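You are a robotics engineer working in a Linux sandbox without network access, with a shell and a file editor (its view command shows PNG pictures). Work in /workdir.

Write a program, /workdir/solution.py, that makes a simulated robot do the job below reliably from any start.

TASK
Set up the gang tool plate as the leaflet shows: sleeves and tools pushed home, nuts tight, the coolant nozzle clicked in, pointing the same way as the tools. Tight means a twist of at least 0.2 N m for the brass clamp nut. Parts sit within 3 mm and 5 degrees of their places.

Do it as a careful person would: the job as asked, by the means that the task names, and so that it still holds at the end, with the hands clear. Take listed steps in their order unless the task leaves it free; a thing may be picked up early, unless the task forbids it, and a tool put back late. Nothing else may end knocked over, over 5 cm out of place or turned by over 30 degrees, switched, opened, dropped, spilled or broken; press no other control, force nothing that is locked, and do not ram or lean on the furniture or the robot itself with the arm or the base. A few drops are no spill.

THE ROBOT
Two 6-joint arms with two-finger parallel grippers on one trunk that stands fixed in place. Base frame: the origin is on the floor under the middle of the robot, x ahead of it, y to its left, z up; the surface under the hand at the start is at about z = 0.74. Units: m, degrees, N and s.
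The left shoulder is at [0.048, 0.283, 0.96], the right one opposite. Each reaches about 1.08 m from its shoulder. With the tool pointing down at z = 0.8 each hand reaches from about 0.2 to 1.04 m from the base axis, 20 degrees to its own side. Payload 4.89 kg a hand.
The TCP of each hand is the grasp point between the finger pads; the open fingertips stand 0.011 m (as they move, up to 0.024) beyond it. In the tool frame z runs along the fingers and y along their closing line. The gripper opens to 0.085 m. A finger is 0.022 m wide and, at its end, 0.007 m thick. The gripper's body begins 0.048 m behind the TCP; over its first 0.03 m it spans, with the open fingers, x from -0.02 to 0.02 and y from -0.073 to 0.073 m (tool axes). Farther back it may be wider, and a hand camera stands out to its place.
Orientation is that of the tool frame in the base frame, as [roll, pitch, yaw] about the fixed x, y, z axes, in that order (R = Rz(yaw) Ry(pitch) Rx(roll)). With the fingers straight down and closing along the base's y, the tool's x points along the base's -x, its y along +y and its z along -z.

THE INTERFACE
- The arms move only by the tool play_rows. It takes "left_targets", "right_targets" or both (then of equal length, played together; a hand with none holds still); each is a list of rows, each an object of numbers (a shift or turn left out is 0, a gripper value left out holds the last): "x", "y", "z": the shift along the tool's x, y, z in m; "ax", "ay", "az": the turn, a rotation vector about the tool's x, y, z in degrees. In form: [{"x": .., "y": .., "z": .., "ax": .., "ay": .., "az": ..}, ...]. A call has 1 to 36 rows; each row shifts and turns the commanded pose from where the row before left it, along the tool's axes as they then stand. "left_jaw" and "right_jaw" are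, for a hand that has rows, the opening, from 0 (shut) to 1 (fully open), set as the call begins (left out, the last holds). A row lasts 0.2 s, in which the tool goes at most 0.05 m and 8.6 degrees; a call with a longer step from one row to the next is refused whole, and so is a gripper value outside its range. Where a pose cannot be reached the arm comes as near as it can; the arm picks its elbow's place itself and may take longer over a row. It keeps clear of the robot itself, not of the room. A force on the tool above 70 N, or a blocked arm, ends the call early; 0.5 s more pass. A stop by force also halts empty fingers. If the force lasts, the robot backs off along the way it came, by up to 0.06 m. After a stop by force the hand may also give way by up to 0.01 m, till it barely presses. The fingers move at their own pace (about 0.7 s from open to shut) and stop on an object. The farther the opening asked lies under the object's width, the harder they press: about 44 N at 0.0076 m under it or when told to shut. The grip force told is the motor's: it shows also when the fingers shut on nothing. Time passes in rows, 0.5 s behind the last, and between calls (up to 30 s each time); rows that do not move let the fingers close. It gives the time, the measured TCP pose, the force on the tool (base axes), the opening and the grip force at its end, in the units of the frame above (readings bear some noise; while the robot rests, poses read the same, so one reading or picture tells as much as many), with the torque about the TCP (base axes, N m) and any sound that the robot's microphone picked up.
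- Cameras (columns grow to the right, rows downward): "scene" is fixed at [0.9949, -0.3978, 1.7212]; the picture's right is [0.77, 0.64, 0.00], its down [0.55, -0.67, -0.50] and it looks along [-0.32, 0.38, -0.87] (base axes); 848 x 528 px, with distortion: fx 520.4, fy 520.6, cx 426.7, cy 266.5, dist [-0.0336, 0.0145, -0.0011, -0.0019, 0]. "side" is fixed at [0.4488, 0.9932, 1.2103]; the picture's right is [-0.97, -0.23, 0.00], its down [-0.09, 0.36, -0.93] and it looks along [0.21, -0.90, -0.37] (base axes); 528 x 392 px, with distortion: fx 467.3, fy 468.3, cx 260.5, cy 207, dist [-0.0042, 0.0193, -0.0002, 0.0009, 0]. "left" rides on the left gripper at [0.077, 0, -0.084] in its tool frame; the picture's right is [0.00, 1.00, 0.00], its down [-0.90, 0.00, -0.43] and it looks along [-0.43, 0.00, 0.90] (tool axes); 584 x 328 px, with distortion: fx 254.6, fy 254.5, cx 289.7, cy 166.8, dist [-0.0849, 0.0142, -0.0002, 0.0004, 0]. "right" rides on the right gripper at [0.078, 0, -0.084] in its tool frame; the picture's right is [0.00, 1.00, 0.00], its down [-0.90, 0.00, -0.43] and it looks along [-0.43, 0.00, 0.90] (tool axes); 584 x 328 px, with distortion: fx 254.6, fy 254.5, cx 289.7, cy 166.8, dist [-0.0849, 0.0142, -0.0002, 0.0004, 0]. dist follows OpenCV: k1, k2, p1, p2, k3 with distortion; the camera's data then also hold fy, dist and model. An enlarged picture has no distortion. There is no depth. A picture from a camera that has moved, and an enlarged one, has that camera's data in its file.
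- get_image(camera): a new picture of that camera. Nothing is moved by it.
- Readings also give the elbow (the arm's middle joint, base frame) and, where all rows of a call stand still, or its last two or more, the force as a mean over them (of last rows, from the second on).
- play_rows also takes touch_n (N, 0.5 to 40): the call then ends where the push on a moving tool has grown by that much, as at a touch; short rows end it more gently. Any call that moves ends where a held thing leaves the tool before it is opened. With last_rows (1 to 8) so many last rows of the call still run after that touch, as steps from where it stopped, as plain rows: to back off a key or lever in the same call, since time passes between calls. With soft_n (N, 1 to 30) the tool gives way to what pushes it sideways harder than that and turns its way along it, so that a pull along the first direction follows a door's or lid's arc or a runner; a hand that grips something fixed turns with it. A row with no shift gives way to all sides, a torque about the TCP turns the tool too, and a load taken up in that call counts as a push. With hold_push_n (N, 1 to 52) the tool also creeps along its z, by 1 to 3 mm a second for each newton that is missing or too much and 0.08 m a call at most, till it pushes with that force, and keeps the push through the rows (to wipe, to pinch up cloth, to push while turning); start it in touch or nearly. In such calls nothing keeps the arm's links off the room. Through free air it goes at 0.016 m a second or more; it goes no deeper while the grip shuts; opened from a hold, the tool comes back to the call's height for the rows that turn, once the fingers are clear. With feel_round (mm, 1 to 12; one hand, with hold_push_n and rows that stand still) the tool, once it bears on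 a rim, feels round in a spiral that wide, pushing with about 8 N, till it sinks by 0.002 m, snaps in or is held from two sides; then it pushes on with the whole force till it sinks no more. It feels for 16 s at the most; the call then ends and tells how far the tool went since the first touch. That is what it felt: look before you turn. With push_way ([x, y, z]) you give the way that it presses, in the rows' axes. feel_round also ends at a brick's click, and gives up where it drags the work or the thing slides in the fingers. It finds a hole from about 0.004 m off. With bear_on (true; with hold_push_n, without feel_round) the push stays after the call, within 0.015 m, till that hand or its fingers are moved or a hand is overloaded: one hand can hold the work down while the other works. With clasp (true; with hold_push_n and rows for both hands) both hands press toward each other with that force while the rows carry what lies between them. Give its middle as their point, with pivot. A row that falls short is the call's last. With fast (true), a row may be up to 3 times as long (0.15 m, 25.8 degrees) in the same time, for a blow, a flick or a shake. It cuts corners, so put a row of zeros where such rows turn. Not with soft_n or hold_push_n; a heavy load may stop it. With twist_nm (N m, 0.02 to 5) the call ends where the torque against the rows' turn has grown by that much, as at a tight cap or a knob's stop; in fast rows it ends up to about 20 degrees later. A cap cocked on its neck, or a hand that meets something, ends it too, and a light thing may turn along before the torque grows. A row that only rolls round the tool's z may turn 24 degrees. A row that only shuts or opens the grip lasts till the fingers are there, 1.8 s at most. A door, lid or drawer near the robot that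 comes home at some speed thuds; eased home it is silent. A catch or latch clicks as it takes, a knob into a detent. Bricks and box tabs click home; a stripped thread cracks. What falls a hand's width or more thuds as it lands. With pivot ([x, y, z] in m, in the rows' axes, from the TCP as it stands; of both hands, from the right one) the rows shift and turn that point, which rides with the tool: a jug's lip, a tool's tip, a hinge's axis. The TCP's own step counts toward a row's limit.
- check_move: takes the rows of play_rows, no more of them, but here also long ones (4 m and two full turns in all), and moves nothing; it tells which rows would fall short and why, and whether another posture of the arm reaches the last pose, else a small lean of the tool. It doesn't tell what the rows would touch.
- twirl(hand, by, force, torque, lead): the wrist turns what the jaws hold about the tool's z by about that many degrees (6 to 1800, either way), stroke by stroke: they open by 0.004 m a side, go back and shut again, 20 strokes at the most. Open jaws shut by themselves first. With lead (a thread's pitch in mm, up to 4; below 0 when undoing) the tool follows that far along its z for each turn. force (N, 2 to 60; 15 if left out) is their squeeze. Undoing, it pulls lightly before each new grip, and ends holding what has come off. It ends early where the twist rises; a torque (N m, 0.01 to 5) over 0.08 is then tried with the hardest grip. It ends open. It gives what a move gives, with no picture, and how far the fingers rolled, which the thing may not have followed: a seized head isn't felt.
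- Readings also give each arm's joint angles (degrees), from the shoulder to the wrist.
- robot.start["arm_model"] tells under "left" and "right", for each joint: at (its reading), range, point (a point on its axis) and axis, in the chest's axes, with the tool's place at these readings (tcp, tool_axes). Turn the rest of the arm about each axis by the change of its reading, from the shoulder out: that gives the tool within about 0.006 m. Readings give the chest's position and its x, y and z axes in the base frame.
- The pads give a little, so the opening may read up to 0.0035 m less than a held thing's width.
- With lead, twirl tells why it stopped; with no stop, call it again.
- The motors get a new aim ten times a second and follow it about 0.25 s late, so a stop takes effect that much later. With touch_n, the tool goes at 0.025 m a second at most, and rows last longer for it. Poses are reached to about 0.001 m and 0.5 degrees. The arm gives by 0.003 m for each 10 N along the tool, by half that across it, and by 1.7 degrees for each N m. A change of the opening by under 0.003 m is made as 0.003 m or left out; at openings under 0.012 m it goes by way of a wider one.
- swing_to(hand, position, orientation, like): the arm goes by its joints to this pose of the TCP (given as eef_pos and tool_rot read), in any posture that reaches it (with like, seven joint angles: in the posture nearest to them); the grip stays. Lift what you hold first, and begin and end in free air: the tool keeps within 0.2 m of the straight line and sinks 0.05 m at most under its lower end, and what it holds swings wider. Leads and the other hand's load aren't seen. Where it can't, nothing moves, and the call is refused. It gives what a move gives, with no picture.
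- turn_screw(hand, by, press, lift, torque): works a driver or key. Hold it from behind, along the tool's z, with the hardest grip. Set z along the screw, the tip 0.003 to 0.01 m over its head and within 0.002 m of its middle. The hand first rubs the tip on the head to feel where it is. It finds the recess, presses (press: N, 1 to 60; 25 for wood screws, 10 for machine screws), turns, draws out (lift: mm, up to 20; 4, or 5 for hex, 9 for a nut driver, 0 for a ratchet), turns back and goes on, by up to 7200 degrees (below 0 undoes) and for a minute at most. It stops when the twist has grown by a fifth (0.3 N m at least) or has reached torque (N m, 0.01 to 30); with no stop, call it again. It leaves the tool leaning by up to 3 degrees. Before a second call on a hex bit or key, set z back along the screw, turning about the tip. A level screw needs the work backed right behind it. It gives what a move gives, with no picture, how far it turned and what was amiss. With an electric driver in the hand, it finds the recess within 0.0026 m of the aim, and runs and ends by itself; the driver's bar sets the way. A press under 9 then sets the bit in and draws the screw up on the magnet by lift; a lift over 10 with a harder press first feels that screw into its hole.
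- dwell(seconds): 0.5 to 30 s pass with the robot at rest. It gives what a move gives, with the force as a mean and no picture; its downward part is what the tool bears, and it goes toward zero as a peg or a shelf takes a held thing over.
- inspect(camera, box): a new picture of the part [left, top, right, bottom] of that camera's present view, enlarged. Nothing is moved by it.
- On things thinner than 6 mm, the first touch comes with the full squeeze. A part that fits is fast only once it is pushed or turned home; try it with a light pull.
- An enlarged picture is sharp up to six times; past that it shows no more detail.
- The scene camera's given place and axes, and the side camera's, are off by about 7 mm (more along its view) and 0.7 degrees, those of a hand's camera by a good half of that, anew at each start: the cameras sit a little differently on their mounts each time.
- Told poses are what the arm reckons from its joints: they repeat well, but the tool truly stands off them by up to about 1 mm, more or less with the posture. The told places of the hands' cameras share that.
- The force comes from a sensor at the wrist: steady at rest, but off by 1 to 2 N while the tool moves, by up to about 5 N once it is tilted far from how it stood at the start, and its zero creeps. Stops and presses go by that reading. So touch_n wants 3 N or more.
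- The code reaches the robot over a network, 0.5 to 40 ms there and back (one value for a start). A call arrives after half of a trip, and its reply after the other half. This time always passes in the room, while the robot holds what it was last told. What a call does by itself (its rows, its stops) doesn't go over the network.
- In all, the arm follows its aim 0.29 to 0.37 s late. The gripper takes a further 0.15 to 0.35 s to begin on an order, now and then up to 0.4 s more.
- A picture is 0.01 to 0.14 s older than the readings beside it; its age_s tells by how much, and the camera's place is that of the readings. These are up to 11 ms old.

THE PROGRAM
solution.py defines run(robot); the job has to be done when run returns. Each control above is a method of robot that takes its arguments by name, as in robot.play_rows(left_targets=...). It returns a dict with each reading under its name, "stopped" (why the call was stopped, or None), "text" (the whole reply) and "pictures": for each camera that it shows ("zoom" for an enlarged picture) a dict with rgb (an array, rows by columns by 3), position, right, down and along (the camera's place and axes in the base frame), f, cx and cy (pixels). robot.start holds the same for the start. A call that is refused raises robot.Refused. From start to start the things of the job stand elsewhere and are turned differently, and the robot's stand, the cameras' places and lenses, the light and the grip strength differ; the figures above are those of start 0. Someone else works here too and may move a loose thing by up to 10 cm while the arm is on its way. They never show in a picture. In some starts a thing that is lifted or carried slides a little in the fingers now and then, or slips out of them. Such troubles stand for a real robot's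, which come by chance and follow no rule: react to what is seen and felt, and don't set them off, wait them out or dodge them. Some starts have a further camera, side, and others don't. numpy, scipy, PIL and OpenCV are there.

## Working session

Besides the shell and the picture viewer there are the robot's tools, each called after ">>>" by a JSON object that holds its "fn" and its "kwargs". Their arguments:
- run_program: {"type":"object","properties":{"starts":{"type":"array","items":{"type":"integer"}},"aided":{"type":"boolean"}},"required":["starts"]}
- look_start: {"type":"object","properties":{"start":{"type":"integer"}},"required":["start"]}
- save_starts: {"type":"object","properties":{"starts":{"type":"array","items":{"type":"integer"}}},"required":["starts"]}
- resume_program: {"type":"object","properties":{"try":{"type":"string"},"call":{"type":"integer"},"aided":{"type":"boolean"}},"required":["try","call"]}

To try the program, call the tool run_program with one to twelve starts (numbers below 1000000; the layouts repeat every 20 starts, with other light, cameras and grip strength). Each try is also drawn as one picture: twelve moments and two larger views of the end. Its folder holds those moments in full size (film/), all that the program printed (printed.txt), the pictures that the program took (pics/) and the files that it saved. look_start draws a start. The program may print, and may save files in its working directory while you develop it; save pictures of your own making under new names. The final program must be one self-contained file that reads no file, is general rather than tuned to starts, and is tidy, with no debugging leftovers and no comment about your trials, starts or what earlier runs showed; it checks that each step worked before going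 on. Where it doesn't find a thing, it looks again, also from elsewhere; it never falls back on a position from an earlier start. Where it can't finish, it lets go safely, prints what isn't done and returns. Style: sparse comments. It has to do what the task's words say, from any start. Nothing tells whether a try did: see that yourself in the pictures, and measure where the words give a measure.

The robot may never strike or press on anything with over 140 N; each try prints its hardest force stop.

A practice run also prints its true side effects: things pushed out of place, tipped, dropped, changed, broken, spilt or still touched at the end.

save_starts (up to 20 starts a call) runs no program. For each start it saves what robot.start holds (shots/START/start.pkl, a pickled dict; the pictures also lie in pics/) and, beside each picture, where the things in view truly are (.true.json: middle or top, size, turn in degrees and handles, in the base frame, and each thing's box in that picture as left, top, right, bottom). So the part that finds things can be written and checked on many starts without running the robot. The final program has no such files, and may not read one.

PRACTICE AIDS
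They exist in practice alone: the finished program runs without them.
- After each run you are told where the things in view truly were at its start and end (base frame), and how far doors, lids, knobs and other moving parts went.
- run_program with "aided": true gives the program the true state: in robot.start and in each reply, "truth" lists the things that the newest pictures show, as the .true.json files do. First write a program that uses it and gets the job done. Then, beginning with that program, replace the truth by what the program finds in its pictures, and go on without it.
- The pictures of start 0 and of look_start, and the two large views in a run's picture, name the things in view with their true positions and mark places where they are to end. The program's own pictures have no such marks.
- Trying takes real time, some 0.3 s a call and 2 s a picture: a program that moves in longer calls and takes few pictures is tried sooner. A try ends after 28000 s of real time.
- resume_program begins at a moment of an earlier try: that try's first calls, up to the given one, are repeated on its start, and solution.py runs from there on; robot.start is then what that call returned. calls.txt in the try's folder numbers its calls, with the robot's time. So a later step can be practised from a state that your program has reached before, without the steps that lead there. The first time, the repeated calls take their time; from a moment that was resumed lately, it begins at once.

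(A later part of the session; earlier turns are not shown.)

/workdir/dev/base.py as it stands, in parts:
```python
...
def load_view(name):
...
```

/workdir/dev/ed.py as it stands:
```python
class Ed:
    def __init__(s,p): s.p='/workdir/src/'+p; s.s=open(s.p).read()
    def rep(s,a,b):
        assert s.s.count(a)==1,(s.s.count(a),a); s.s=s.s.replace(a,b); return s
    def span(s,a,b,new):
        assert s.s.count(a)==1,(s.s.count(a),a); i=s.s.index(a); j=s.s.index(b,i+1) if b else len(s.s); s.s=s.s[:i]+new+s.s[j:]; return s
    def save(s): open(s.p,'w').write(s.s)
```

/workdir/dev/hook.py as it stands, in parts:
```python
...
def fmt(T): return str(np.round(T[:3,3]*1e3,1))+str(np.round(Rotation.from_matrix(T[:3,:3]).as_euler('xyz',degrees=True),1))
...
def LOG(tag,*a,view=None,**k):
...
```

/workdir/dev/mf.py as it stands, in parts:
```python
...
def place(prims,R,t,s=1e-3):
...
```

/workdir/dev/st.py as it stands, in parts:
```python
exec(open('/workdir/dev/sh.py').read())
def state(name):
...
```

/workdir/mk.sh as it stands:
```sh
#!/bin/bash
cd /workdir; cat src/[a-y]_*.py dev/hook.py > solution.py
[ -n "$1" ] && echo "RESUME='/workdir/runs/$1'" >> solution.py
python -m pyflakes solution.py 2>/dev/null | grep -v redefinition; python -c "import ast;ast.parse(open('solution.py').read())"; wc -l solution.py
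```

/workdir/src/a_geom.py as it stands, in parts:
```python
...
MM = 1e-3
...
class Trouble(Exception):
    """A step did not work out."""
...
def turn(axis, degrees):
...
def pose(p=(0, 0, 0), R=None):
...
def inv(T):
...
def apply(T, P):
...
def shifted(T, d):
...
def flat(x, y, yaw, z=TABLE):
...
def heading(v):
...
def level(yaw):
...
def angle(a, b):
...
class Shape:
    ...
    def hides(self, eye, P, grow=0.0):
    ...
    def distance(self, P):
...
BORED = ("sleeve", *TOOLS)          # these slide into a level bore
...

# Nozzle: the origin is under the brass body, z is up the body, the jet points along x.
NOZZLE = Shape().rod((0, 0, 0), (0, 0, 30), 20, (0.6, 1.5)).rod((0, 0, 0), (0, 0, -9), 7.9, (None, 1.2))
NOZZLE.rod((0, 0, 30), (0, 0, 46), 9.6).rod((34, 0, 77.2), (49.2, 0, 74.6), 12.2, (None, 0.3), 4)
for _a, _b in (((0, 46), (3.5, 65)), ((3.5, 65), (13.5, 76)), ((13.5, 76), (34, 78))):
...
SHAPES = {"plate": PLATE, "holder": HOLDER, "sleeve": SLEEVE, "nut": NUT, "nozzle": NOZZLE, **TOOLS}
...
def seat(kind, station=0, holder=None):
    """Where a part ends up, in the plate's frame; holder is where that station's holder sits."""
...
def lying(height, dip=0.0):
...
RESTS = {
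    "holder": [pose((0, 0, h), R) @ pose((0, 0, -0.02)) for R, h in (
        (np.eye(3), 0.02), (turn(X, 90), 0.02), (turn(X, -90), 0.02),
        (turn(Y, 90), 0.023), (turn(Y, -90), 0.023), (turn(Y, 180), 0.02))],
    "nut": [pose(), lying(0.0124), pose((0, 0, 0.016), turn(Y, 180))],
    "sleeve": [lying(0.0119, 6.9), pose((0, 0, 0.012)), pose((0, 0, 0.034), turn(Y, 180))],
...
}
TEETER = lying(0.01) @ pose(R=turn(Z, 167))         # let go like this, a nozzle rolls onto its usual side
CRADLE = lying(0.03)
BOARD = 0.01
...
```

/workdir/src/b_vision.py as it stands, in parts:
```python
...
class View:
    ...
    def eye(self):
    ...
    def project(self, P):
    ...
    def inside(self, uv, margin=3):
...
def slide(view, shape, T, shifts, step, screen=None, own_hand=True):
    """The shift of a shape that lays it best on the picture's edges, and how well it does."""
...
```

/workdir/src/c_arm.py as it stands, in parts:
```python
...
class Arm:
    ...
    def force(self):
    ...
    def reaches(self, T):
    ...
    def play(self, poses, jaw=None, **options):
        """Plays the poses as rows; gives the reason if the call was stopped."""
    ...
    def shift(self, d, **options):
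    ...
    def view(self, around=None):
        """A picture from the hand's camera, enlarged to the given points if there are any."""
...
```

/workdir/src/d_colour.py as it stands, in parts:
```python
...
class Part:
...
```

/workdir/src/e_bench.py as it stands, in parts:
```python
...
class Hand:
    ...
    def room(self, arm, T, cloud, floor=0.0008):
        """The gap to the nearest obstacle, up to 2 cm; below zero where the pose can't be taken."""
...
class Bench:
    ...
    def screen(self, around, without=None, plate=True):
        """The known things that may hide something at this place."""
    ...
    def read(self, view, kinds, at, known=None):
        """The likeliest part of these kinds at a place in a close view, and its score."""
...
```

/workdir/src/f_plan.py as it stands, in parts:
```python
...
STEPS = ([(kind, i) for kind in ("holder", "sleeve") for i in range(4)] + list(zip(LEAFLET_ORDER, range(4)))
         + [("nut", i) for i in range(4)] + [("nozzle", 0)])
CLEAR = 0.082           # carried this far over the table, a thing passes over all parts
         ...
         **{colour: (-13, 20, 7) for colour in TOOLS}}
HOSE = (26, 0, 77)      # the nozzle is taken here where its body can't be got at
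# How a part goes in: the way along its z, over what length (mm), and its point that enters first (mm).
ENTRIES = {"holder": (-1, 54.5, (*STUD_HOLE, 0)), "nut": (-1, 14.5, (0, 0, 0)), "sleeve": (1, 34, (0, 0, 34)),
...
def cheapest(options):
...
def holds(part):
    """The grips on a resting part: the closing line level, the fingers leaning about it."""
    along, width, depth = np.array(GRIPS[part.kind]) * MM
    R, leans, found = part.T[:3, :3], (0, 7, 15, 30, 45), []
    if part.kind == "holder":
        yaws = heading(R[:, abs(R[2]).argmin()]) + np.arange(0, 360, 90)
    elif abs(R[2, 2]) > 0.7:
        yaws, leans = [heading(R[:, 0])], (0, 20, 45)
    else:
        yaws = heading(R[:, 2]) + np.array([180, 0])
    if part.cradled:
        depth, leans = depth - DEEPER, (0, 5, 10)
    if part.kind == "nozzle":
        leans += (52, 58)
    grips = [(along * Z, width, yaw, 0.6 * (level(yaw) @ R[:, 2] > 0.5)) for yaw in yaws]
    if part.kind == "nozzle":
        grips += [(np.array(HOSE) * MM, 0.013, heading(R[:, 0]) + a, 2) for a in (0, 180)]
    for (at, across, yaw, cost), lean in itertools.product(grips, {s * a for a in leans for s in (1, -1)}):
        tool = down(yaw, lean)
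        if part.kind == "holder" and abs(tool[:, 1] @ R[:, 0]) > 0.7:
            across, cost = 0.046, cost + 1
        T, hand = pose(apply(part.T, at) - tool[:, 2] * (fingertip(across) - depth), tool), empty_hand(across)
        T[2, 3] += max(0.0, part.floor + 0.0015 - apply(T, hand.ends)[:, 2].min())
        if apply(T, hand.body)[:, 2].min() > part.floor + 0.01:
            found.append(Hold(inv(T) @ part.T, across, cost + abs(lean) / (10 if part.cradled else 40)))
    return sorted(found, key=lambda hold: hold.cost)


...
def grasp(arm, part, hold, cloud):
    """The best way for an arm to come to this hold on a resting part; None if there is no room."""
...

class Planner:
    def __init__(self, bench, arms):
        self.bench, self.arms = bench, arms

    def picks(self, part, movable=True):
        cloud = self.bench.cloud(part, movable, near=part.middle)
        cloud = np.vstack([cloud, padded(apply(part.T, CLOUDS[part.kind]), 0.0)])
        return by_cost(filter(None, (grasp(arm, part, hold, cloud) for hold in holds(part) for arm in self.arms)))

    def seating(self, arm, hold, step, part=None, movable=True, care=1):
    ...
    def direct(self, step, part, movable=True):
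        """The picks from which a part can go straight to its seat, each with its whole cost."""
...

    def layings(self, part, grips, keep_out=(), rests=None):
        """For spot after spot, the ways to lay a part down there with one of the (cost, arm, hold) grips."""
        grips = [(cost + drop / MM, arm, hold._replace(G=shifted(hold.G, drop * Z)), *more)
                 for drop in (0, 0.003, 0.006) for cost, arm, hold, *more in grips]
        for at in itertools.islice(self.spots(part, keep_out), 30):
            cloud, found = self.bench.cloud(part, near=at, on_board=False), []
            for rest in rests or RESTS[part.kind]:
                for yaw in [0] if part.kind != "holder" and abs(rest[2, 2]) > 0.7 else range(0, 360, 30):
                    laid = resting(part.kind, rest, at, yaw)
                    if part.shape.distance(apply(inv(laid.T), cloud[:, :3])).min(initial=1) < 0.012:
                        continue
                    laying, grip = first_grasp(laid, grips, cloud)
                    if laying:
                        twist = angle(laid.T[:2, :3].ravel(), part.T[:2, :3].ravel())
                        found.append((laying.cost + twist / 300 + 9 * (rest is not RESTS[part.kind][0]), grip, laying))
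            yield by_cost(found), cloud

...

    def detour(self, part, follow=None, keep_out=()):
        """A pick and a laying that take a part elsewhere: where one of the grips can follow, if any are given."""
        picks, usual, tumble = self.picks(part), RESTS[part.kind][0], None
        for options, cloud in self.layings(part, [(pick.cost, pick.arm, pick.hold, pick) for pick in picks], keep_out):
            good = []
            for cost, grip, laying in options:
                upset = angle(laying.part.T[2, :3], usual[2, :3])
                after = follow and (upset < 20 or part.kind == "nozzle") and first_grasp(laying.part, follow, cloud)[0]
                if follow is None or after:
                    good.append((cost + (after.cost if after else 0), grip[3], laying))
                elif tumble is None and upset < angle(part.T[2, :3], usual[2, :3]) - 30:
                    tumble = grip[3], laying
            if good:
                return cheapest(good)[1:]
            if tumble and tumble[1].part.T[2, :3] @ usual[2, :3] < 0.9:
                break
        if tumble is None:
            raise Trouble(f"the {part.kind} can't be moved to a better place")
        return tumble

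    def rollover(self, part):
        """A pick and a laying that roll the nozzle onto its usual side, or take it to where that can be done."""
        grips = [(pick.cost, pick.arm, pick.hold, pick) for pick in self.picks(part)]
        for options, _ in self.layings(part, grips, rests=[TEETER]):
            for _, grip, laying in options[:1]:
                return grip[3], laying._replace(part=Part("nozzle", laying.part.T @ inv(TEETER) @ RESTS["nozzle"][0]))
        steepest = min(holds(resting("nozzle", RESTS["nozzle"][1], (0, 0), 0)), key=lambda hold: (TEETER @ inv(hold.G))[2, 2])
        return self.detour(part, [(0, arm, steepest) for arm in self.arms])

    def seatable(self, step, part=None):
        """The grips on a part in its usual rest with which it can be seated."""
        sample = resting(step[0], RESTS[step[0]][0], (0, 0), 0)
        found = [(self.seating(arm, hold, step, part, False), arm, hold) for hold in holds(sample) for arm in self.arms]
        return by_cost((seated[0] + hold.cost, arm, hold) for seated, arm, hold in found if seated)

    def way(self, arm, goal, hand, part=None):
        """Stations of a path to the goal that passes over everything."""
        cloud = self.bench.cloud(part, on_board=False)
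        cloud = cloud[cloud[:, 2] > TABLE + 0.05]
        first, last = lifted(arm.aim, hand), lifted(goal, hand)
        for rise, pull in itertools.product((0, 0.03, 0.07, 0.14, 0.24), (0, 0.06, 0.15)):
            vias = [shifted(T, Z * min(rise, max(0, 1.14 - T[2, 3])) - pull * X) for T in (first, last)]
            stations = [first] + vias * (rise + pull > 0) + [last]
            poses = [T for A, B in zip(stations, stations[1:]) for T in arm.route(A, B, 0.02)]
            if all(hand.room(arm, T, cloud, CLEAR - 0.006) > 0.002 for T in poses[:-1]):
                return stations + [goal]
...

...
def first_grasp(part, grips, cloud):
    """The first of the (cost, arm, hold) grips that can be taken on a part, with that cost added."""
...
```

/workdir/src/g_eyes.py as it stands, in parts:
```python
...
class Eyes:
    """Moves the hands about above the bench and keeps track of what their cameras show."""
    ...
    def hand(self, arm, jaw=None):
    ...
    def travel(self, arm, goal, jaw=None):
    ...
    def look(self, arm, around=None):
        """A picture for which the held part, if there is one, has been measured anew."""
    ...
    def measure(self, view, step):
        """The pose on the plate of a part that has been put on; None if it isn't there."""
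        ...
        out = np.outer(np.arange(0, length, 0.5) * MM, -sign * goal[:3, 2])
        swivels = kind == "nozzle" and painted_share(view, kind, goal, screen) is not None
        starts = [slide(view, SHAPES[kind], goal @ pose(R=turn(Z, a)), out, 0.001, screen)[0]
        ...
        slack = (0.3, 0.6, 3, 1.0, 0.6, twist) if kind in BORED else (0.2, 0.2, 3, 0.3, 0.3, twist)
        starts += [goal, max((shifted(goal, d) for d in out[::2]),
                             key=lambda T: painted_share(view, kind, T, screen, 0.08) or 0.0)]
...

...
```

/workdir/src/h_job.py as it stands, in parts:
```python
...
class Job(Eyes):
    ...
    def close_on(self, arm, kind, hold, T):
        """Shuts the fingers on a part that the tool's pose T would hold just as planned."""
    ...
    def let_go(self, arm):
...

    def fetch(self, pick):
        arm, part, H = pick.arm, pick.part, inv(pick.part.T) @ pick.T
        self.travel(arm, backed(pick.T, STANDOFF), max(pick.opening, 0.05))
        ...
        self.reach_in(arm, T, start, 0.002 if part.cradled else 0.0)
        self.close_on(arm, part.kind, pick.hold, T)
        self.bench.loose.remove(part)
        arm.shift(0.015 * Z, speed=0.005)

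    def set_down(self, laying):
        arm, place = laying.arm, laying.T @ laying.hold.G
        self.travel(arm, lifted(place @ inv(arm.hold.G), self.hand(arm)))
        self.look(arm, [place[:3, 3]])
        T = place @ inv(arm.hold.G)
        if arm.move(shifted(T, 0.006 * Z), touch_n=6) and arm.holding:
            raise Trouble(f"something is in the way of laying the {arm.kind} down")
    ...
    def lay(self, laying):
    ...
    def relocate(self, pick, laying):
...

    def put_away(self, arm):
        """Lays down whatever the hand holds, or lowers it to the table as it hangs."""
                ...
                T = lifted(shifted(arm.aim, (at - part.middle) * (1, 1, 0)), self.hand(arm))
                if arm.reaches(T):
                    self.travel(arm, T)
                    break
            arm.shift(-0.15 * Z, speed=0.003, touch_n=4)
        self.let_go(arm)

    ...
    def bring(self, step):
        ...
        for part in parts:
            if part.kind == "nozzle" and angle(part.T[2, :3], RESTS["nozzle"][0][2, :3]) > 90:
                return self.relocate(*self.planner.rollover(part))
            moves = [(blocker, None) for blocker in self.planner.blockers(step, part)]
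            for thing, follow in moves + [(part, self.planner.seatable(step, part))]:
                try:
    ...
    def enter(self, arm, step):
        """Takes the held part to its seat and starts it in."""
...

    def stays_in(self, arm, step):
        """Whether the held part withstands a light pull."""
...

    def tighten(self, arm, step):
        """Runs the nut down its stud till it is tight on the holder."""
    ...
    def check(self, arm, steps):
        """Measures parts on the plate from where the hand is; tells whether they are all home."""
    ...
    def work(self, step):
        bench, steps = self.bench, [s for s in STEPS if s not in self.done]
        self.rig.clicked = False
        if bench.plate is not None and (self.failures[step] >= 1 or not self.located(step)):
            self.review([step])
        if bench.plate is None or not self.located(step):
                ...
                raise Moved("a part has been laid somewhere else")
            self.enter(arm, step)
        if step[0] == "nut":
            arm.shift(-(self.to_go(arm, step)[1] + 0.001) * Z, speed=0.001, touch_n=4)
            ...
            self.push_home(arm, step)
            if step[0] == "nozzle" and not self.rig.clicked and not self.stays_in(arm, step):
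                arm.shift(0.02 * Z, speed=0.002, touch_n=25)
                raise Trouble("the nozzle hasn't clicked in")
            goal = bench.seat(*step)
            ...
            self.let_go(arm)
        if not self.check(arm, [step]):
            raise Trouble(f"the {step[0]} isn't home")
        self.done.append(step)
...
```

```bash
cd /workdir && cat > /tmp/e1.py <<'EOF'
import sys; sys.path.insert(0,'/workdir/dev')
from ed import Ed
e=Ed('a_geom.py')
e.rep('''TEETER = lying(0.01) @ pose(R=turn(Z, 167))         # let go like this, a nozzle rolls onto its usual side
''','')
e.rep('''# Nozzle: the origin is under the brass body, z is up the body, the jet points along x.
''','''# Nozzle: the origin is under the brass body, z is up the body, the jet points along x.
JET = (49.2, 0, 74.6)
''').rep("(34, 0, 77.2), (49.2, 0, 74.6), 12.2","(34, 0, 77.2), JET, 12.2").save()

e=Ed('f_plan.py')
e.rep('''HOSE = (26, 0, 77)      # the nozzle is taken here where its body can't be got at
''','''HOSE = (24, 0, 77.3)    # the nozzle is taken here where its body can't be got at
HOSE_WIDTH = 0.013
''')
e.rep('''        grips += [(np.array(HOSE) * MM, 0.013, heading(R[:, 0]) + a, 2) for a in (0, 180)]''',
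'''        grips += [(np.array(HOSE) * MM, HOSE_WIDTH, heading(R @ (1, 0, 0.1)) + a, 2) for a in (0, 180)]''')
e.rep('''class Planner:
''','''def upset(part):
    """The angle between how a part lies and how it usually does."""
    return angle(part.T[2, :3], RESTS[part.kind][0][2, :3])


def rolled(T, degrees):
    """A lying nozzle's pose after it has rolled from its other side towards its usual one."""
    return shifted(T, np.cross(Z, T[:3, 2]) * 0.01 * np.radians(degrees)) @ pose(R=turn(Z, -degrees))


class Planner:
''')
e.span('    def detour(self','    def seatable(','''    def detour(self, part, follow=None, keep_out=()):
        """A pick and a laying that take a part elsewhere; follow gives the pick, if any, that is to come next."""
        picks, tumble = self.picks(part), None
        for options, cloud in self.layings(part, [(pick.cost, pick.arm, pick.hold, pick) for pick in picks], keep_out):
            good = []
            for cost, grip, laying in options:
                after = follow and follow(laying.part, cloud)
                if follow is None or after:
                    good.append((cost + (after.cost if after else 0), grip[3], laying))
                elif tumble is None and upset(laying.part) < upset(part) - 30:
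                    tumble = grip[3], laying
            if good:
                return cheapest(good)[1:]
            if tumble and upset(tumble[1].part) > 25:
                break
        if tumble is None:
            raise Trouble(f"the {part.kind} can't be moved to a better place")
        return tumble

    def taking(self, step, part):
        """Tells of a laid part how it can be picked for this step, if at all."""
        grips = self.seatable(step, part)
        return lambda laid, cloud: upset(laid) < 20 and first_grasp(laid, grips, cloud)[0]

    def rolling(self, part, cloud):
        """The pick by which a nozzle on its other side can be rolled over where it lies, if there is room."""
        if upset(part) < 90 or NOZZLE.distance(apply(inv(rolled(part.T, ROLL[1])), cloud[:, :3])).min(initial=1) < 0.012:
            return None
        stages = [Part("nozzle", rolled(part.T, a)) for a in np.linspace(ROLL[0], 0, 4)]
        return next((grasp(arm, part, hold, cloud) for hold in holds(part) for arm in self.arms
                     if hold.width == HOSE_WIDTH and all(grasp(arm, stage, hold, cloud) for stage in stages)), None)

''')
e.rep("    def layings(self, part, grips, keep_out=(), rests=None):","    def layings(self, part, grips, keep_out=()):").rep("for rest in rests or RESTS[part.kind]:","for rest in RESTS[part.kind]:")
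e.rep('''HOSE_WIDTH = 0.013
''','''HOSE_WIDTH = 0.013
ROLL = (110, 164)       # rolled this far from its other side, the nozzle topples on to rest on its usual one
''')
e.rep('''            if all(hand.room(arm, T, cloud, CLEAR - 0.006) > 0.002 for T in poses[:-1]):''',
'''            poses = list(itertools.dropwhile(lambda T: not arm.reaches(T), poses[:5])) + poses[5:]
            if all(hand.room(arm, T, cloud, CLEAR - 0.006) > 0.002 for T in poses[:-1]):''')
e.save()

e=Ed('g_eyes.py')
e.span('''        swivels = kind == "nozzle" and painted''','''        starts += [goal, max(''','''        jet, swivels = apply(goal, [np.array(JET) * MM]), [np.eye(3)]
        slack = (0.3, 0.6, 3, 1.0, 0.6, 0.01) if kind in BORED else (0.2, 0.2, 3, 0.3, 0.3, 2 if kind == "holder" else 0.01)
        if kind == "nozzle" and view.inside(view.project(jet))[0] and not view.screen.hides(view.eye, jet)[0]:
            swivels = [turn(Z, a) for a in range(-36, 37, 6)] + [turn(level(a), 2) for a in range(0, 360, 45)]
            slack = (0.5, 0.5, 1.5, 2, 2, 5)
        starts = [slide(view, SHAPES[kind], goal @ pose(R=R), out, 0.001, screen)[0] for R in swivels]
''')
e.save()

e=Ed('h_job.py')
e.rep("    def fetch(self, pick):\n","    def take_hold(self, pick):\n")
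e.rep('''        self.close_on(arm, part.kind, pick.hold, T)
        self.bench.loose.remove(part)
        arm.shift(0.015 * Z, speed=0.005)
''','''        self.close_on(arm, part.kind, pick.hold, T)
        self.bench.loose.remove(part)

    def fetch(self, pick):
        self.take_hold(pick)
        pick.arm.shift(0.015 * Z, speed=0.005)
''')
e.rep('''        self.look(arm, [place[:3, 3]])
        T = place @ inv(arm.hold.G)
''','''        if arm.hold.width != HOSE_WIDTH:
            self.look(arm, [place[:3, 3]])
        T = place @ inv(arm.hold.G)
        if angle(T[:3, 2], laying.T[:3, 2]) > 6:
            raise Trouble(f"the {arm.kind} has turned in the fingers")
''')
e.rep('''    def put_away(self, arm):''','''    def roll_over(self, part):
        """Rolls the nozzle onto its usual side by its hose, or takes it to where there is room for that."""
        pick = self.planner.rolling(part, self.bench.cloud(part, near=part.middle))
        if pick is None:
            return self.relocate(*self.planner.detour(part, self.planner.rolling))
        LOG("detour", "roll", pick.arm.name, pick.T)
        arm = pick.arm
        self.take_hold(pick)
        T, G = arm.aim @ arm.hold.G, arm.hold.G
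        stopped = arm.play([rolled(T, a) @ inv(G) for a in np.linspace(0, ROLL[0], 24)], touch_n=12)
        LOG("rolled", stopped, arm.width, arm.force)
        self.bench.loose.append(Part("nozzle", rolled(T, ROLL[1])))
        self.let_go(arm)

    def put_away(self, arm):''')
e.rep('''                if arm.reaches(T):
                    self.travel(arm, T)
                    break
''','''                if arm.reaches(T):
                    with contextlib.suppress(Trouble):
                        self.travel(arm, T)
                    break
''')
e.rep('''            if part.kind == "nozzle" and angle(part.T[2, :3], RESTS["nozzle"][0][2, :3]) > 90:
                return self.relocate(*self.planner.rollover(part))''','''            if part.kind == "nozzle" and upset(part) > 90:
                return self.roll_over(part)''')
e.rep("[(part, self.planner.seatable(step, part))]","[(part, self.planner.taking(step, part))]")
e.span('    def stays_in(self','    def tighten(','''    def comes_out(self, arm):
        """Whether the held part follows a light pull upwards."""
        arm.shift(0.0003 * max(arm.force[2], 0) * Z, speed=0.002)
        return not arm.shift(0.02 * Z, speed=0.001, touch_n=6)

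''')
e.rep('''        self.rig.clicked = False
        if bench.plate is not None''','''        if bench.plate is not None''')
e.rep('''            self.enter(arm, step)
''','''            self.rig.clicked = False
            self.enter(arm, step)
''')
e.rep('''not self.rig.clicked and not self.stays_in(arm, step):
                arm.shift(0.02 * Z, speed=0.002, touch_n=25)
''','''not self.rig.clicked and self.comes_out(arm):
''')
e.rep('''        if not self.check(arm, [step]):
            raise Trouble(f"the {step[0]} isn't home")''','''        unheard = step[0] == "nozzle" and not self.rig.clicked and self.failures[step] < 3
        if not self.check(arm, [step]) or unheard:
            raise Trouble(f"the {step[0]} isn't home")''')
e.save()
EOF
python /tmp/e1.py && ./mk.sh && cat dev/st.py dev/meas.py
```

```text
2303 solution.py
exec(open('/workdir/dev/sh.py').read())
def state(name):
    S=pickle.load(open(os.path.join('/workdir/runs',name),'rb')); b=Bench(); b.__dict__.update(S['bench']); b.loose=[Part(*p) for p in b.loose]
    arms=[]
    for n,m in zip(('left','right'),S['aim']):
        a=Arm.__new__(Arm); a.name=n; a.side=1 if n=='left' else -1; a.aim=m; a.kind=a.hold=None; arms.append(a)
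    return b,Planner(b,arms),arms
import re,sys,glob,collections,numpy as np
D=collections.defaultdict(list)
for f in sorted(glob.glob(f'/workdir/runs/{sys.argv[1]}*/log.txt')):
    for l in open(f):
        m=re.search(r"measure \('(\w+)', (\d)\) (\S+) (\S+) \[(.*?)\]",l)
        if m: D[m[1] if m[1] in('holder','sleeve','nut','nozzle') else 'tool'].append((float(m[3]),-1 if m[4]=='None' else float(m[4]),float(m[5].split()[2])))
for k,v in D.items():
    v=np.array(v); print(k,len(v))
    for i,n in enumerate(('score','shown','z')): print('  ',n,np.percentile(v[:,i],[0,2,10,25,50,75,90,98,100]).round(2))
```

```bash
cd /workdir && cat > /tmp/e2.py <<'EOF'
import sys; sys.path.insert(0,'/workdir/dev')
from ed import Ed
Ed('f_plan.py').rep("ROLL = (110, 164)","ROLL = (110, 196)").save()
Ed('h_job.py').span('''        T, G = arm.aim @ arm.hold.G, arm.hold.G''','''        self.let_go(arm)''','''        self.bench.loose.append(Part("nozzle", rolled(arm.held, ROLL[1])))
        G = arm.hold.G
        arm.play([rolled(arm.aim @ G, a) @ inv(G) for a in np.linspace(0, ROLL[0], 24)], touch_n=12)
        LOG("rolled", self.rig.last["stopped"], arm.width, arm.force)
''').save()
EOF
python /tmp/e2.py && ./mk.sh && cat dev/sh.py && cat > dev/noz.py <<'EOF'
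exec(open('/workdir/dev/st.py').read())
import time
def plan(name,clear=True,plate=None):
    b,pl,arms=state(name); step=('nozzle',0); print(name)
    if clear:
        b.loose=[p for p in b.loose if p.kind=='nozzle']; b.mounted={s:seat(*s) for s in STEPS[:-1]}
    if plate is not None: b.plate=plate
    for i in range(5):
        part=[p for p in b.loose if p.kind=='nozzle'][0]; t=time.time()
        d=pl.direct(step,part)
        if d: print('  direct',d[0].arm.name,d[0].hold.width,round(d[0].cost,2)); return b,pl,arms
        r=upset(part)>90 and pl.rolling(part,b.cloud(part,near=part.middle))
        if r:
            print('  roll',r.arm.name,fmt(r.T),'%.0fs'%(time.time()-t)); b.loose.remove(part); b.loose.append(Part('nozzle',rolled(part.T,ROLL[1]))); print(upset(b.loose[-1])); continue
        try: pick,lay=pl.detour(part,pl.rolling if upset(part)>90 else pl.taking(step,part))
        except Trouble as e: print('  ',e,'%.0fs'%(time.time()-t)); return b,pl,arms
        print('  detour',pick.arm.name,pick.hold.width,fmt(pick.T),fmt(lay.T),fmt(lay.part.T),'%.0fs'%(time.time()-t)); b.loose.remove(part); b.loose.append(lay.part)
if __name__=='__main__':
    plan('018_start0/state_60.pkl',plate=flat(.685,.024,70)); plan('018_start0/state_60.pkl',False); plan('018_start33/state_59.pkl',plate=flat(.66,0,178)); plan('018_start34/state_284.pkl')
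EOF
export OMP_NUM_THREADS=1; python dev/noz.py
```

```text
2303 solution.py
exec(open('/workdir/dev/base.py').read())
def lv(run,n): return load_view(glob.glob(f'/workdir/runs/{run}/{n:03d}_*.pkl')[0])
def crop(v,at,r=30,k=5,items=()):
    im=overlay(v,items,k=k); uv=v.project(at)[0]; x,y=int(uv[0]*k),int(uv[1]*k); R=r*k
    im=cv2.copyMakeBorder(im,R,R,R,R,0); return im[max(0,y):max(0,y)+2*R,max(0,x):max(0,x)+2*R]
def tile(ims,cols,name,w=None,labels=None):
    H=max(i.shape[0] for i in ims); W=max(i.shape[1] for i in ims); out=[]
    for j,i in enumerate(ims):
        i=cv2.copyMakeBorder(i,0,H-i.shape[0],0,W-i.shape[1],0).copy()
        if labels: cv2.putText(i,str(labels[j]),(4,16),0,0.55,(0,255,255),2)
        out.append(i)
    while len(out)%cols: out.append(np.zeros_like(out[0]))
    im=np.vstack([np.hstack(out[i:i+cols]) for i in range(0,len(out),cols)])
    if w: im=cv2.resize(im,(w,int(im.shape[0]*w/im.shape[1])),interpolation=cv2.INTER_AREA)
    cv2.imwrite(name,im)
def hsv(v):
    rgb=v.smooth+1; ratio = rgb / rgb[..., 1:2]
    green = (ratio[..., 0] < 0.94) & (ratio[..., 0] > 0.68) & (abs(ratio[..., 2] - 0.9) < 0.1) & (rgb[..., 1] > 70)
    table = np.median(rgb[green], axis=0) if green.mean() > 0.03 else np.array([108.0, 128.0, 114.0])
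    return cv2.cvtColor((rgb * (np.array([0.84, 1.0, 0.89]) / table)).astype(np.float32),cv2.COLOR_RGB2HSV)
018_start0/state_60.pkl
  detour left 0.013 [625.2 422.  766. ][-180.     0.  -155.3] [525.4 426.8 766.3][ 179.5   -0.8 -114.3] [580.2 367.4 750. ][-90.   8.  60.] 0s
  roll left [531.2 440.1 762.7][-180.   -58.  -114.2] 0s
0.00011458393018168008
  direct left 0.02 1.52
018_start0/state_60.pkl
  detour left 0.013 [625.2 422.  766. ][-180.     0.  -155.3] [537.  446.4 766.3][179.5  -0.8 -54.3] [615.9 464.1 750. ][-90.   8. 120.] 1s
  roll left [528.4 458.1 762.7][180.  -58.  -54.2] 0s
0.00011458393018168008
  detour left 0.02 [618.2 426.  767.3][-180.    0. -150.] [575.6 481.1 767.3][ 180.    0. -120.] [584.1 495.9 750. ][ 90.   8. -30.] 1s
  detour left 0.02 [575.6 481.1 767.3][180.   0.  60.] [545.9 470.4 767.3][180.   0. 120.] [537.4 485.2 750. ][90.  8. 30.] 1s
  detour left 0.02 [545.9 470.4 767.3][180.   0. 120.] [545.9 470.4 767.3][180.   0. 120.] [537.4 485.2 750. ][90.  8. 30.] 1s
018_start33/state_59.pkl
  detour left 0.013 [985.3 463.2 767.1][180.  15. 158.] [769.2 411.9 767.7][-179.    17.3  144.4] [755.9 329.1 750. ][ 90.   8. 150.] 0s
  direct left 0.02 1.42
018_start34/state_284.pkl
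  detour right 0.02 [697.5 133.5 767.2][-180.     0.  -155.7] [740.3 100.6 767.3][-179.     0.1  -30. ] [755.2  92.4 750. ][-90.   8.  60.] 1s
  roll left [706.2 165.1 762.7][-180.   -58.  -114.2] 0s
0.00011458393018168008
  direct left 0.02 2.36
```

```bash
cd /workdir && cat > dev/remeas.py <<'EOF'
exec(open('/workdir/dev/sh.py').read())
import time,sys
def LOG(tag,*a,**k): print('   ',a[0],'%.2f'%a[1],a[2] and round(a[2],2),fmt(a[3]))
for run in sys.argv[2:]:
  for f in sorted(glob.glob(f'/workdir/runs/{run}*/*_measure.pkl')):
    v=load_view(f); x=v.extra; step=x['args'][0]
    if step[0]!=sys.argv[1]: continue
    e=Eyes.__new__(Eyes); e.bench=Bench(); e.bench.plate=x['scene']['plate']; e.bench.mounted=x['scene']['mounted']
    print(f[14:-12],end=''); t=time.time(); r=e.measure(v,step); 
EOF
export OMP_NUM_THREADS=1; python dev/remeas.py nozzle 018 019
```

```text
018_start0/032    ('nozzle', 0) 0.06 0.0 [ 0. -0.  0.][  0.    0.1 -35.9]
018_start0/046    ('nozzle', 0) 0.03 0.0 [-0. -0.  5.][  0.1   0.  -30.3]
018_start0/048    ('nozzle', 0) 0.11 0.0 [-0.   0.  -0.1][ -0.1  -0.3 -36.4]
018_start21/060    ('nozzle', 0) 0.25 0.0 [-0. -0.  1.][ 1.  -0.2 14.1]
018_start21/085    ('nozzle', 0) 0.25 0.0 [ 0. -0. -0.][ 0.7  0.6 13.9]
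018_start21/098    ('nozzle', 0) 0.26 0.0 [ 0.1 -0.1 -0.2][ 1.2  0.2 14.2]
018_start23/045    ('nozzle', 0) 0.14 0.0 [-0.1 -0.   9. ][-1.2 -1.3 -0.6]
018_start23/053    ('nozzle', 0) 0.94 0.62 [-0.  -0.2 -0.8][1.3 0.4 2.7]
018_start23/055    ('nozzle', 0) 0.81 0.6 [-0.1 -0.   0.1][-0.3 -0.3 -0.5]
018_start26/042    ('nozzle', 0) 0.10 0.0 [-0.1  0.   8.7][-0.2 -2.4 -0.5]
018_start26/067    ('nozzle', 0) 0.06 0.0 [-0.  0.  0.][-0.1 -2.4 -0.4]
018_start26/080    ('nozzle', 0) 0.14 0.0 [-0.2 -0.   8.4][ 1.4 -2.3 -0.8]
018_start33/031    ('nozzle', 0) 0.18 0.0 [ 0.  -0.1 -0.1][ 1.1  0.2 13.2]
018_start33/045    ('nozzle', 0) 0.19 0.0 [ 0. -0. -0.][ 0.9  0.5 13.1]
018_start33/047    ('nozzle', 0) 0.13 0.0 [-0.  -0.   1.3][  0.2   0.7 -30.1]
018_start34/044    ('nozzle', 0) 0.20 0.0 [-0.  -0.   4.5][ 0.6 -0.5 14.3]
018_start34/071    ('nozzle', 0) 0.14 0.0 [0.  0.  0.1][  0.2   0.5 -29.9]
018_start34/073    ('nozzle', 0) 0.21 0.0 [ 0.  0. -0.][ -0.4   0.3 -30.6]
019_start0/036    ('nozzle', 0) 0.14 0.0 [-0.1 -0.   7.8][-1.9  0.   0.3]
019_start21/052    ('nozzle', 0) 0.93 0.74 [-0.1 -0.  -0.8][-0.   0.1 -0. ]
019_start21/054    ('nozzle', 0) 0.96 0.78 [ 0.1  0.  -0.9][ 0.4 -0.3  0.9]
019_start33/035    ('nozzle', 0) 0.19 0.0 [ 0.  -0.1  3.4][ 1.1  0.2 14.4]
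019_start33/054    ('nozzle', 0) 0.98 0.81 [ 0.   0.  -0.9][ 3.   0.3 -0.4]
019_start33/056    ('nozzle', 0) 0.96 0.8 [ 0.1 -0.   0.3][ 0.3 -0.6  1. ]
019_start34/038    ('nozzle', 0) 0.90 0.8 [ 0.   0.  -0.3][-0. -0.  0.]
019_start34/040    ('nozzle', 0) 0.93 0.82 [ 0.1  0.  -0.5][-1.3 -0.6  1.8]
019_start34/079    ('nozzle', 0) 0.52 0.73 [ 0.2  0.  -0.8][-2.3  1.1 -1.4]
```

```bash
cd /workdir && ./mk.sh; echo "ONLY=('nozzle',); MAXFAIL=3; LIMIT=1200" >> solution.py
```

```text
2303 solution.py
```

>>> {"fn": "run_program", "kwargs": {"starts": [0,20,34,33]}}

```text
start 0: the program ran to its end; ended at 280 s after 201 calls; force stops 0; side effects: none; picture: runs/020_start0/film.png
truly, at the start (base frame, m): gang tool plate middle [0.76, 0.013, 0.775], turned 70.0 degrees; split tool holder middle [0.776, 0.276, 0.76], turned 31.0 degrees; bronze reducing sleeve middle [0.75, -0.216, 0.77], turned -91.0 degrees; red bar stop middle [0.619, -0.326, 0.77], turned -91.0 degrees; split tool holder middle [0.523, 0.173, 0.76], turned -91.0 degrees; bronze reducing sleeve middle [0.749, -0.272, 0.77], turned -91.0 degrees; yellow center drill middle [0.622, -0.214, 0.77], turned -91.0 degrees; split tool holder middle [0.501, 0.364, 0.76], turned 135.0 degrees; bronze reducing sleeve middle [0.748, -0.328, 0.77], turned -91.0 degrees; blue twist drill middle [0.61, -0.382, 0.77], turned -91.0 degrees; split tool holder middle [0.89, 0.493, 0.76], turned 122.0 degrees; bronze reducing sleeve middle [0.748, -0.384, 0.77], turned -91.0 degrees; green countersink middle [0.62, -0.27, 0.77], turned -91.0 degrees; brass clamp nut middle [0.621, -0.149, 0.748], turned -86.0 degrees; brass clamp nut middle [0.892, 0.427, 0.748], turned 61.0 degrees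; brass clamp nut middle [0.683, 0.274, 0.748], turned -33.0 degrees
truly, at the end (base frame, m): gang tool plate middle [0.76, 0.013, 0.775], turned 70.0 degrees; split tool holder middle [0.771, 0.326, 0.76], turned 30.0 degrees; bronze reducing sleeve middle [0.75, -0.216, 0.77], turned -91.0 degrees; red bar stop middle [0.619, -0.326, 0.77], turned -91.0 degrees; split tool holder middle [0.523, 0.173, 0.76], turned -91.0 degrees; bronze reducing sleeve middle [0.749, -0.272, 0.77], turned -91.0 degrees; yellow center drill middle [0.622, -0.214, 0.77], turned -91.0 degrees; split tool holder middle [0.452, 0.31, 0.76], turned 127.0 degrees; bronze reducing sleeve middle [0.748, -0.328, 0.77], turned -91.0 degrees; blue twist drill middle [0.61, -0.382, 0.77], turned -91.0 degrees; split tool holder middle [0.89, 0.493, 0.76], turned 122.0 degrees; bronze reducing sleeve middle [0.748, -0.384, 0.77], turned -91.0 degrees; green countersink middle [0.62, -0.27, 0.77], turned -91.0 degrees; brass clamp nut middle [0.621, -0.149, 0.748], turned -86.0 degrees; brass clamp nut middle [0.892, 0.427, 0.748], turned 61.0 degrees; brass clamp nut middle [0.683, 0.274, 0.748], turned -33.0 degrees
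dev limit
Not done: nozzle 1
calls 201 t 280.4 real 458 fail {'stage': 0.5, 'noz0': 101.8}

start 20: the program ran to its end; ended at 360 s after 251 calls; force stops 0; side effects: none; picture: runs/020_start20/film.png
truly, at the start (base frame, m): gang tool plate middle [0.76, 0.013, 0.775], turned 70.0 degrees; split tool holder middle [0.776, 0.276, 0.76], turned 31.0 degrees; bronze reducing sleeve middle [0.75, -0.216, 0.77], turned -91.0 degrees; red bar stop middle [0.619, -0.326, 0.77], turned -91.0 degrees; split tool holder middle [0.523, 0.173, 0.76], turned -91.0 degrees; bronze reducing sleeve middle [0.749, -0.272, 0.77], turned -91.0 degrees; yellow center drill middle [0.622, -0.214, 0.77], turned -91.0 degrees; split tool holder middle [0.501, 0.364, 0.76], turned 135.0 degrees; bronze reducing sleeve middle [0.748, -0.328, 0.77], turned -91.0 degrees; blue twist drill middle [0.61, -0.382, 0.77], turned -91.0 degrees; split tool holder middle [0.89, 0.493, 0.76], turned 122.0 degrees; bronze reducing sleeve middle [0.748, -0.384, 0.77], turned -91.0 degrees; green countersink middle [0.62, -0.27, 0.77], turned -91.0 degrees; brass clamp nut middle [0.621, -0.149, 0.748], turned -86.0 degrees; brass clamp nut middle [0.892, 0.427, 0.748], turned 61.0 degrees; brass clamp nut middle [0.683, 0.274, 0.748], turned -33.0 degrees
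truly, at the end (base frame, m): gang tool plate middle [0.76, 0.013, 0.775], turned 70.0 degrees; split tool holder middle [0.797, 0.3, 0.76], turned 30.0 degrees; bronze reducing sleeve middle [0.75, -0.216, 0.77], turned -91.0 degrees; red bar stop middle [0.619, -0.326, 0.77], turned -91.0 degrees; split tool holder middle [0.523, 0.173, 0.76], turned -91.0 degrees; bronze reducing sleeve middle [0.749, -0.272, 0.77], turned -91.0 degrees; yellow center drill middle [0.622, -0.214, 0.77], turned -91.0 degrees; split tool holder middle [0.497, 0.352, 0.76], turned 150.0 degrees; bronze reducing sleeve middle [0.748, -0.328, 0.77], turned -91.0 degrees; blue twist drill middle [0.61, -0.382, 0.77], turned -91.0 degrees; split tool holder middle [0.89, 0.493, 0.76], turned 122.0 degrees; bronze reducing sleeve middle [0.748, -0.384, 0.77], turned -91.0 degrees; green countersink middle [0.62, -0.27, 0.77], turned -91.0 degrees; brass clamp nut middle [0.621, -0.149, 0.748], turned -86.0 degrees; brass clamp nut middle [0.892, 0.427, 0.748], turned 61.0 degrees; brass clamp nut middle [0.683, 0.274, 0.748], turned -33.0 degrees
dev limit
Not done: nozzle 1
calls 251 t 359.7 real 633 fail {'stage': 0.5, 'noz0': 101.7}

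start 34: the program ran to its end; ended at 149 s after 107 calls; force stops 0; side effects: none; picture: runs/020_start34/film.png
truly, at the start (base frame, m): gang tool plate middle [0.589, -0.136, 0.775], turned -4.0 degrees; split tool holder middle [0.828, 0.372, 0.76], turned 4.0 degrees; bronze reducing sleeve middle [0.72, -0.277, 0.77], turned -100.0 degrees; red bar stop middle [0.574, -0.366, 0.77], turned -100.0 degrees; split tool holder middle [0.606, 0.024, 0.76], turned -99.0 degrees; bronze reducing sleeve middle [0.71, -0.332, 0.77], turned -100.0 degrees; yellow center drill middle [0.594, -0.256, 0.77], turned -100.0 degrees; split tool holder middle [0.448, 0.096, 0.76], turned -32.0 degrees; bronze reducing sleeve middle [0.701, -0.388, 0.77], turned -100.0 degrees; blue twist drill middle [0.555, -0.42, 0.77], turned -100.0 degrees; split tool holder middle [0.737, 0.06, 0.76], turned 9.0 degrees; bronze reducing sleeve middle [0.691, -0.443, 0.77], turned -100.0 degrees; green countersink middle [0.584, -0.311, 0.77], turned -100.0 degrees; brass clamp nut middle [0.753, -0.069, 0.748], turned 14.0 degrees; brass clamp nut middle [0.824, 0.218, 0.748], turned 36.0 degrees; brass clamp nut middle [0.832, 0.077, 0.748], turned 53.0 degrees
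truly, at the end (base frame, m): gang tool plate middle [0.561, -0.125, 0.775], turned 25.0 degrees; split tool holder middle [0.828, 0.372, 0.76], turned 4.0 degrees; bronze reducing sleeve middle [0.72, -0.277, 0.77], turned -100.0 degrees; red bar stop middle [0.574, -0.366, 0.77], turned -100.0 degrees; split tool holder middle [0.606, 0.024, 0.76], turned -99.0 degrees; bronze reducing sleeve middle [0.71, -0.332, 0.77], turned -100.0 degrees; yellow center drill middle [0.594, -0.256, 0.77], turned -100.0 degrees; split tool holder middle [0.448, 0.096, 0.76], turned -32.0 degrees; bronze reducing sleeve middle [0.701, -0.388, 0.77], turned -100.0 degrees; blue twist drill middle [0.555, -0.42, 0.77], turned -100.0 degrees; split tool holder middle [0.737, 0.06, 0.76], turned 9.0 degrees; bronze reducing sleeve middle [0.691, -0.443, 0.77], turned -100.0 degrees; green countersink middle [0.584, -0.311, 0.77], turned -100.0 degrees; brass clamp nut middle [0.753, -0.069, 0.748], turned 14.0 degrees; brass clamp nut middle [0.824, 0.218, 0.748], turned 36.0 degrees; brass clamp nut middle [0.832, 0.077, 0.748], turned 53.0 degrees
The gang tool plate is set up.
calls 107 t 148.6 real 263 fail {'stage': 0.5, 'noz0': 0.3}

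start 33: the program ran to its end; ended at 153 s after 117 calls; force stops 0; side effects: none; picture: runs/020_start33/film.png
truly, at the start (base frame, m): gang tool plate middle [0.79, -0.024, 0.775], turned 178.0 degrees; split tool holder middle [0.888, 0.138, 0.76], turned -30.0 degrees; bronze reducing sleeve middle [0.824, -0.11, 0.77], turned -92.0 degrees; red bar stop middle [0.691, -0.217, 0.77], turned -92.0 degrees; split tool holder middle [0.707, 0.399, 0.76], turned 152.0 degrees; bronze reducing sleeve middle [0.822, -0.166, 0.77], turned -92.0 degrees; yellow center drill middle [0.697, -0.105, 0.77], turned -92.0 degrees; split tool holder middle [0.958, 0.36, 0.76], turned -18.0 degrees; bronze reducing sleeve middle [0.82, -0.222, 0.77], turned -92.0 degrees; blue twist drill middle [0.68, -0.273, 0.77], turned -92.0 degrees; split tool holder middle [0.758, 0.191, 0.76], turned -3.0 degrees; bronze reducing sleeve middle [0.818, -0.278, 0.77], turned -92.0 degrees; green countersink middle [0.694, -0.161, 0.77], turned -92.0 degrees; brass clamp nut middle [0.897, 0.237, 0.748], turned 146.0 degrees; brass clamp nut middle [0.712, 0.305, 0.748], turned 5.0 degrees; brass clamp nut middle [0.79, 0.078, 0.748], turned 44.0 degrees
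truly, at the end (base frame, m): gang tool plate middle [0.79, -0.024, 0.775], turned 178.0 degrees; split tool holder middle [0.888, 0.138, 0.76], turned -30.0 degrees; bronze reducing sleeve middle [0.824, -0.11, 0.77], turned -92.0 degrees; red bar stop middle [0.691, -0.217, 0.77], turned -92.0 degrees; split tool holder middle [0.707, 0.399, 0.76], turned 152.0 degrees; bronze reducing sleeve middle [0.822, -0.166, 0.77], turned -92.0 degrees; yellow center drill middle [0.697, -0.105, 0.77], turned -92.0 degrees; split tool holder middle [0.958, 0.36, 0.76], turned -18.0 degrees; bronze reducing sleeve middle [0.82, -0.222, 0.77], turned -92.0 degrees; blue twist drill middle [0.68, -0.273, 0.77], turned -92.0 degrees; split tool holder middle [0.758, 0.191, 0.76], turned -3.0 degrees; bronze reducing sleeve middle [0.818, -0.278, 0.77], turned -92.0 degrees; green countersink middle [0.694, -0.161, 0.77], turned -92.0 degrees; brass clamp nut middle [0.897, 0.237, 0.748], turned 146.0 degrees; brass clamp nut middle [0.712, 0.305, 0.748], turned 5.0 degrees; brass clamp nut middle [0.79, 0.078, 0.748], turned 44.0 degrees
The gang tool plate is set up.
calls 117 t 152.9 real 271 fail {'stage': 0.5, 'noz0': 0.3}
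```

```bash
cd /workdir && . dev/S.sh; S 020_start0 60 400 | grep -v identify | cut -c1-150 | head -50; echo; S 020_start20 60 400 | grep -v identify | cut -c1-150| grep -E "detour|trouble|moved|rolled|plate_move"
```

```text
031 c66 near nozzle 0.918 [0.5 0.2 0][0.7 -0.4 0.2]
 c73 closed nozzle 0.013 [-0.7 0 0][0 -0.1 0]
 c80 moved nozzle0 a part has been laid somewhere else
 c80 detour roll left [528.4 458.1 762.7][180 -58 -54.2]
033 c86 near nozzle 0.732 [0.7 -0.3 0][0.6 -0.2 0.2]
 c93 closed nozzle 0.0112 [-0.4 0 -0.8][0 0.1 0]
 c94 rolled None 0.0112 [-0.1 -2 -1.6]
 c97 moved nozzle0 a part has been laid somewhere else
 c97 detour holder left [501 363.5 771.2][180 0 134.9] [495 350 771][-179.9 0.1 150]
 c101 moved nozzle0 the holder isn't where it was
 c101 detour holder left [775.3 275.4 771.1][-180 0 -149.4] [770 325 771][179.8 0 -150]
036 c107 near holder 0.949 [0 0.3 0.1][0 0 0.1]
 c114 closed holder 0.04 [0.2 0 -0.9][0 -0.2 0]
037 c117 held holder 0.871 [-0.2 0 14.3][0 -0.1 -0.1]
 c122 moved nozzle0 a part has been laid somewhere else
039 c124 measure nozzle0 0.117 0 [0 0 0.1][-1.5 -1 -0.3]
 c124 pick nozzle0 left 2.26
 c128 moved nozzle0 the nozzle lies differently
042 c132 measure nozzle0 0.125 0 [0 0 0.6][-2.1 -0.7 0.2]
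 c132 detour nozzle left [611.2 412.3 766.9][-180 15 -163.4] [548.2 427.7 767.3][-178.7 14 -119.7]
044 c138 near nozzle 0.873 [1.1 -0.2 0][-0.4 0.3 -0.6]
 c143 closed nozzle 0.0194 [0.3 0 -0.1][0 -0.2 0]
045 c146 held nozzle 0.868 [0.2 0.1 0.3][0.1 0 0]
 c151 moved nozzle0 a part has been laid somewhere else
047 c153 measure nozzle0 0.121 0 [0 0 8.6][-0.1 -0.3 0]
 c153 pick nozzle0 left 1.53
049 c159 near nozzle 0.858 [0.1 0 0][-0.3 -0.4 -0.3]
 c166 closed nozzle 0.0202 [-0.2 0 0.4][0 -0.3 0]
 c167 trouble nozzle0 the nozzle can't be seated as it is held
050 c169 held nozzle 0.775 [-0.1 0 0.1][0.2 0 -0.3]
052 c200 survey {} [759.2 12.1 740][0 0 70] [896.8 129.1 740][0 0 0] [959.5 -799.9 740][0 0 2.2]

 c61 detour nozzle left [624.7 424.5 766][-180 0 -154.8] [537 446.1 765.9][-180 -0.2 -54.2]
 c82 moved nozzle0 a part has been laid somewhere else
 c82 detour roll left [528.4 458.1 762.7][180 -58 -54.2]
 c96 rolled None 0.0121 [-2.3 0.3 -1.2]
 c99 moved nozzle0 a part has been laid somewhere else
 c99 detour holder left [500.8 366.4 771.1][-180 0 134.8] [495 350 771][-179.9 0.1 150]
 c119 moved nozzle0 a part has been laid somewhere else
 c119 detour holder left [775.1 278.5 770.9][-180 0 -149.4] [795 300 771][180 0 -150]
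 c140 moved nozzle0 a part has been laid somewhere else
 c142 detour holder left [495 350 771][180 0 150] [495 350 771][180 0 150]
 c162 moved nozzle0 a part has been laid somewhere else
 c164 detour holder left [795 300 771][-180 0 -150] [795 300 771][-180 0 -150]
 c185 moved nozzle0 a part has been laid somewhere else
 c187 detour holder left [495 350 771][180 0 150] [495 350 771][180 0 150]
 c206 moved nozzle0 a part has been laid somewhere else
 c208 detour holder left [795 300 771][-180 0 -150] [795 300 771][-180 0 -150]
 c229 moved nozzle0 a part has been laid somewhere else
 c231 detour holder left [495 350 771][180 0 150] [495 350 771][180 0 150]
 c250 moved nozzle0 a part has been laid somewhere else
```

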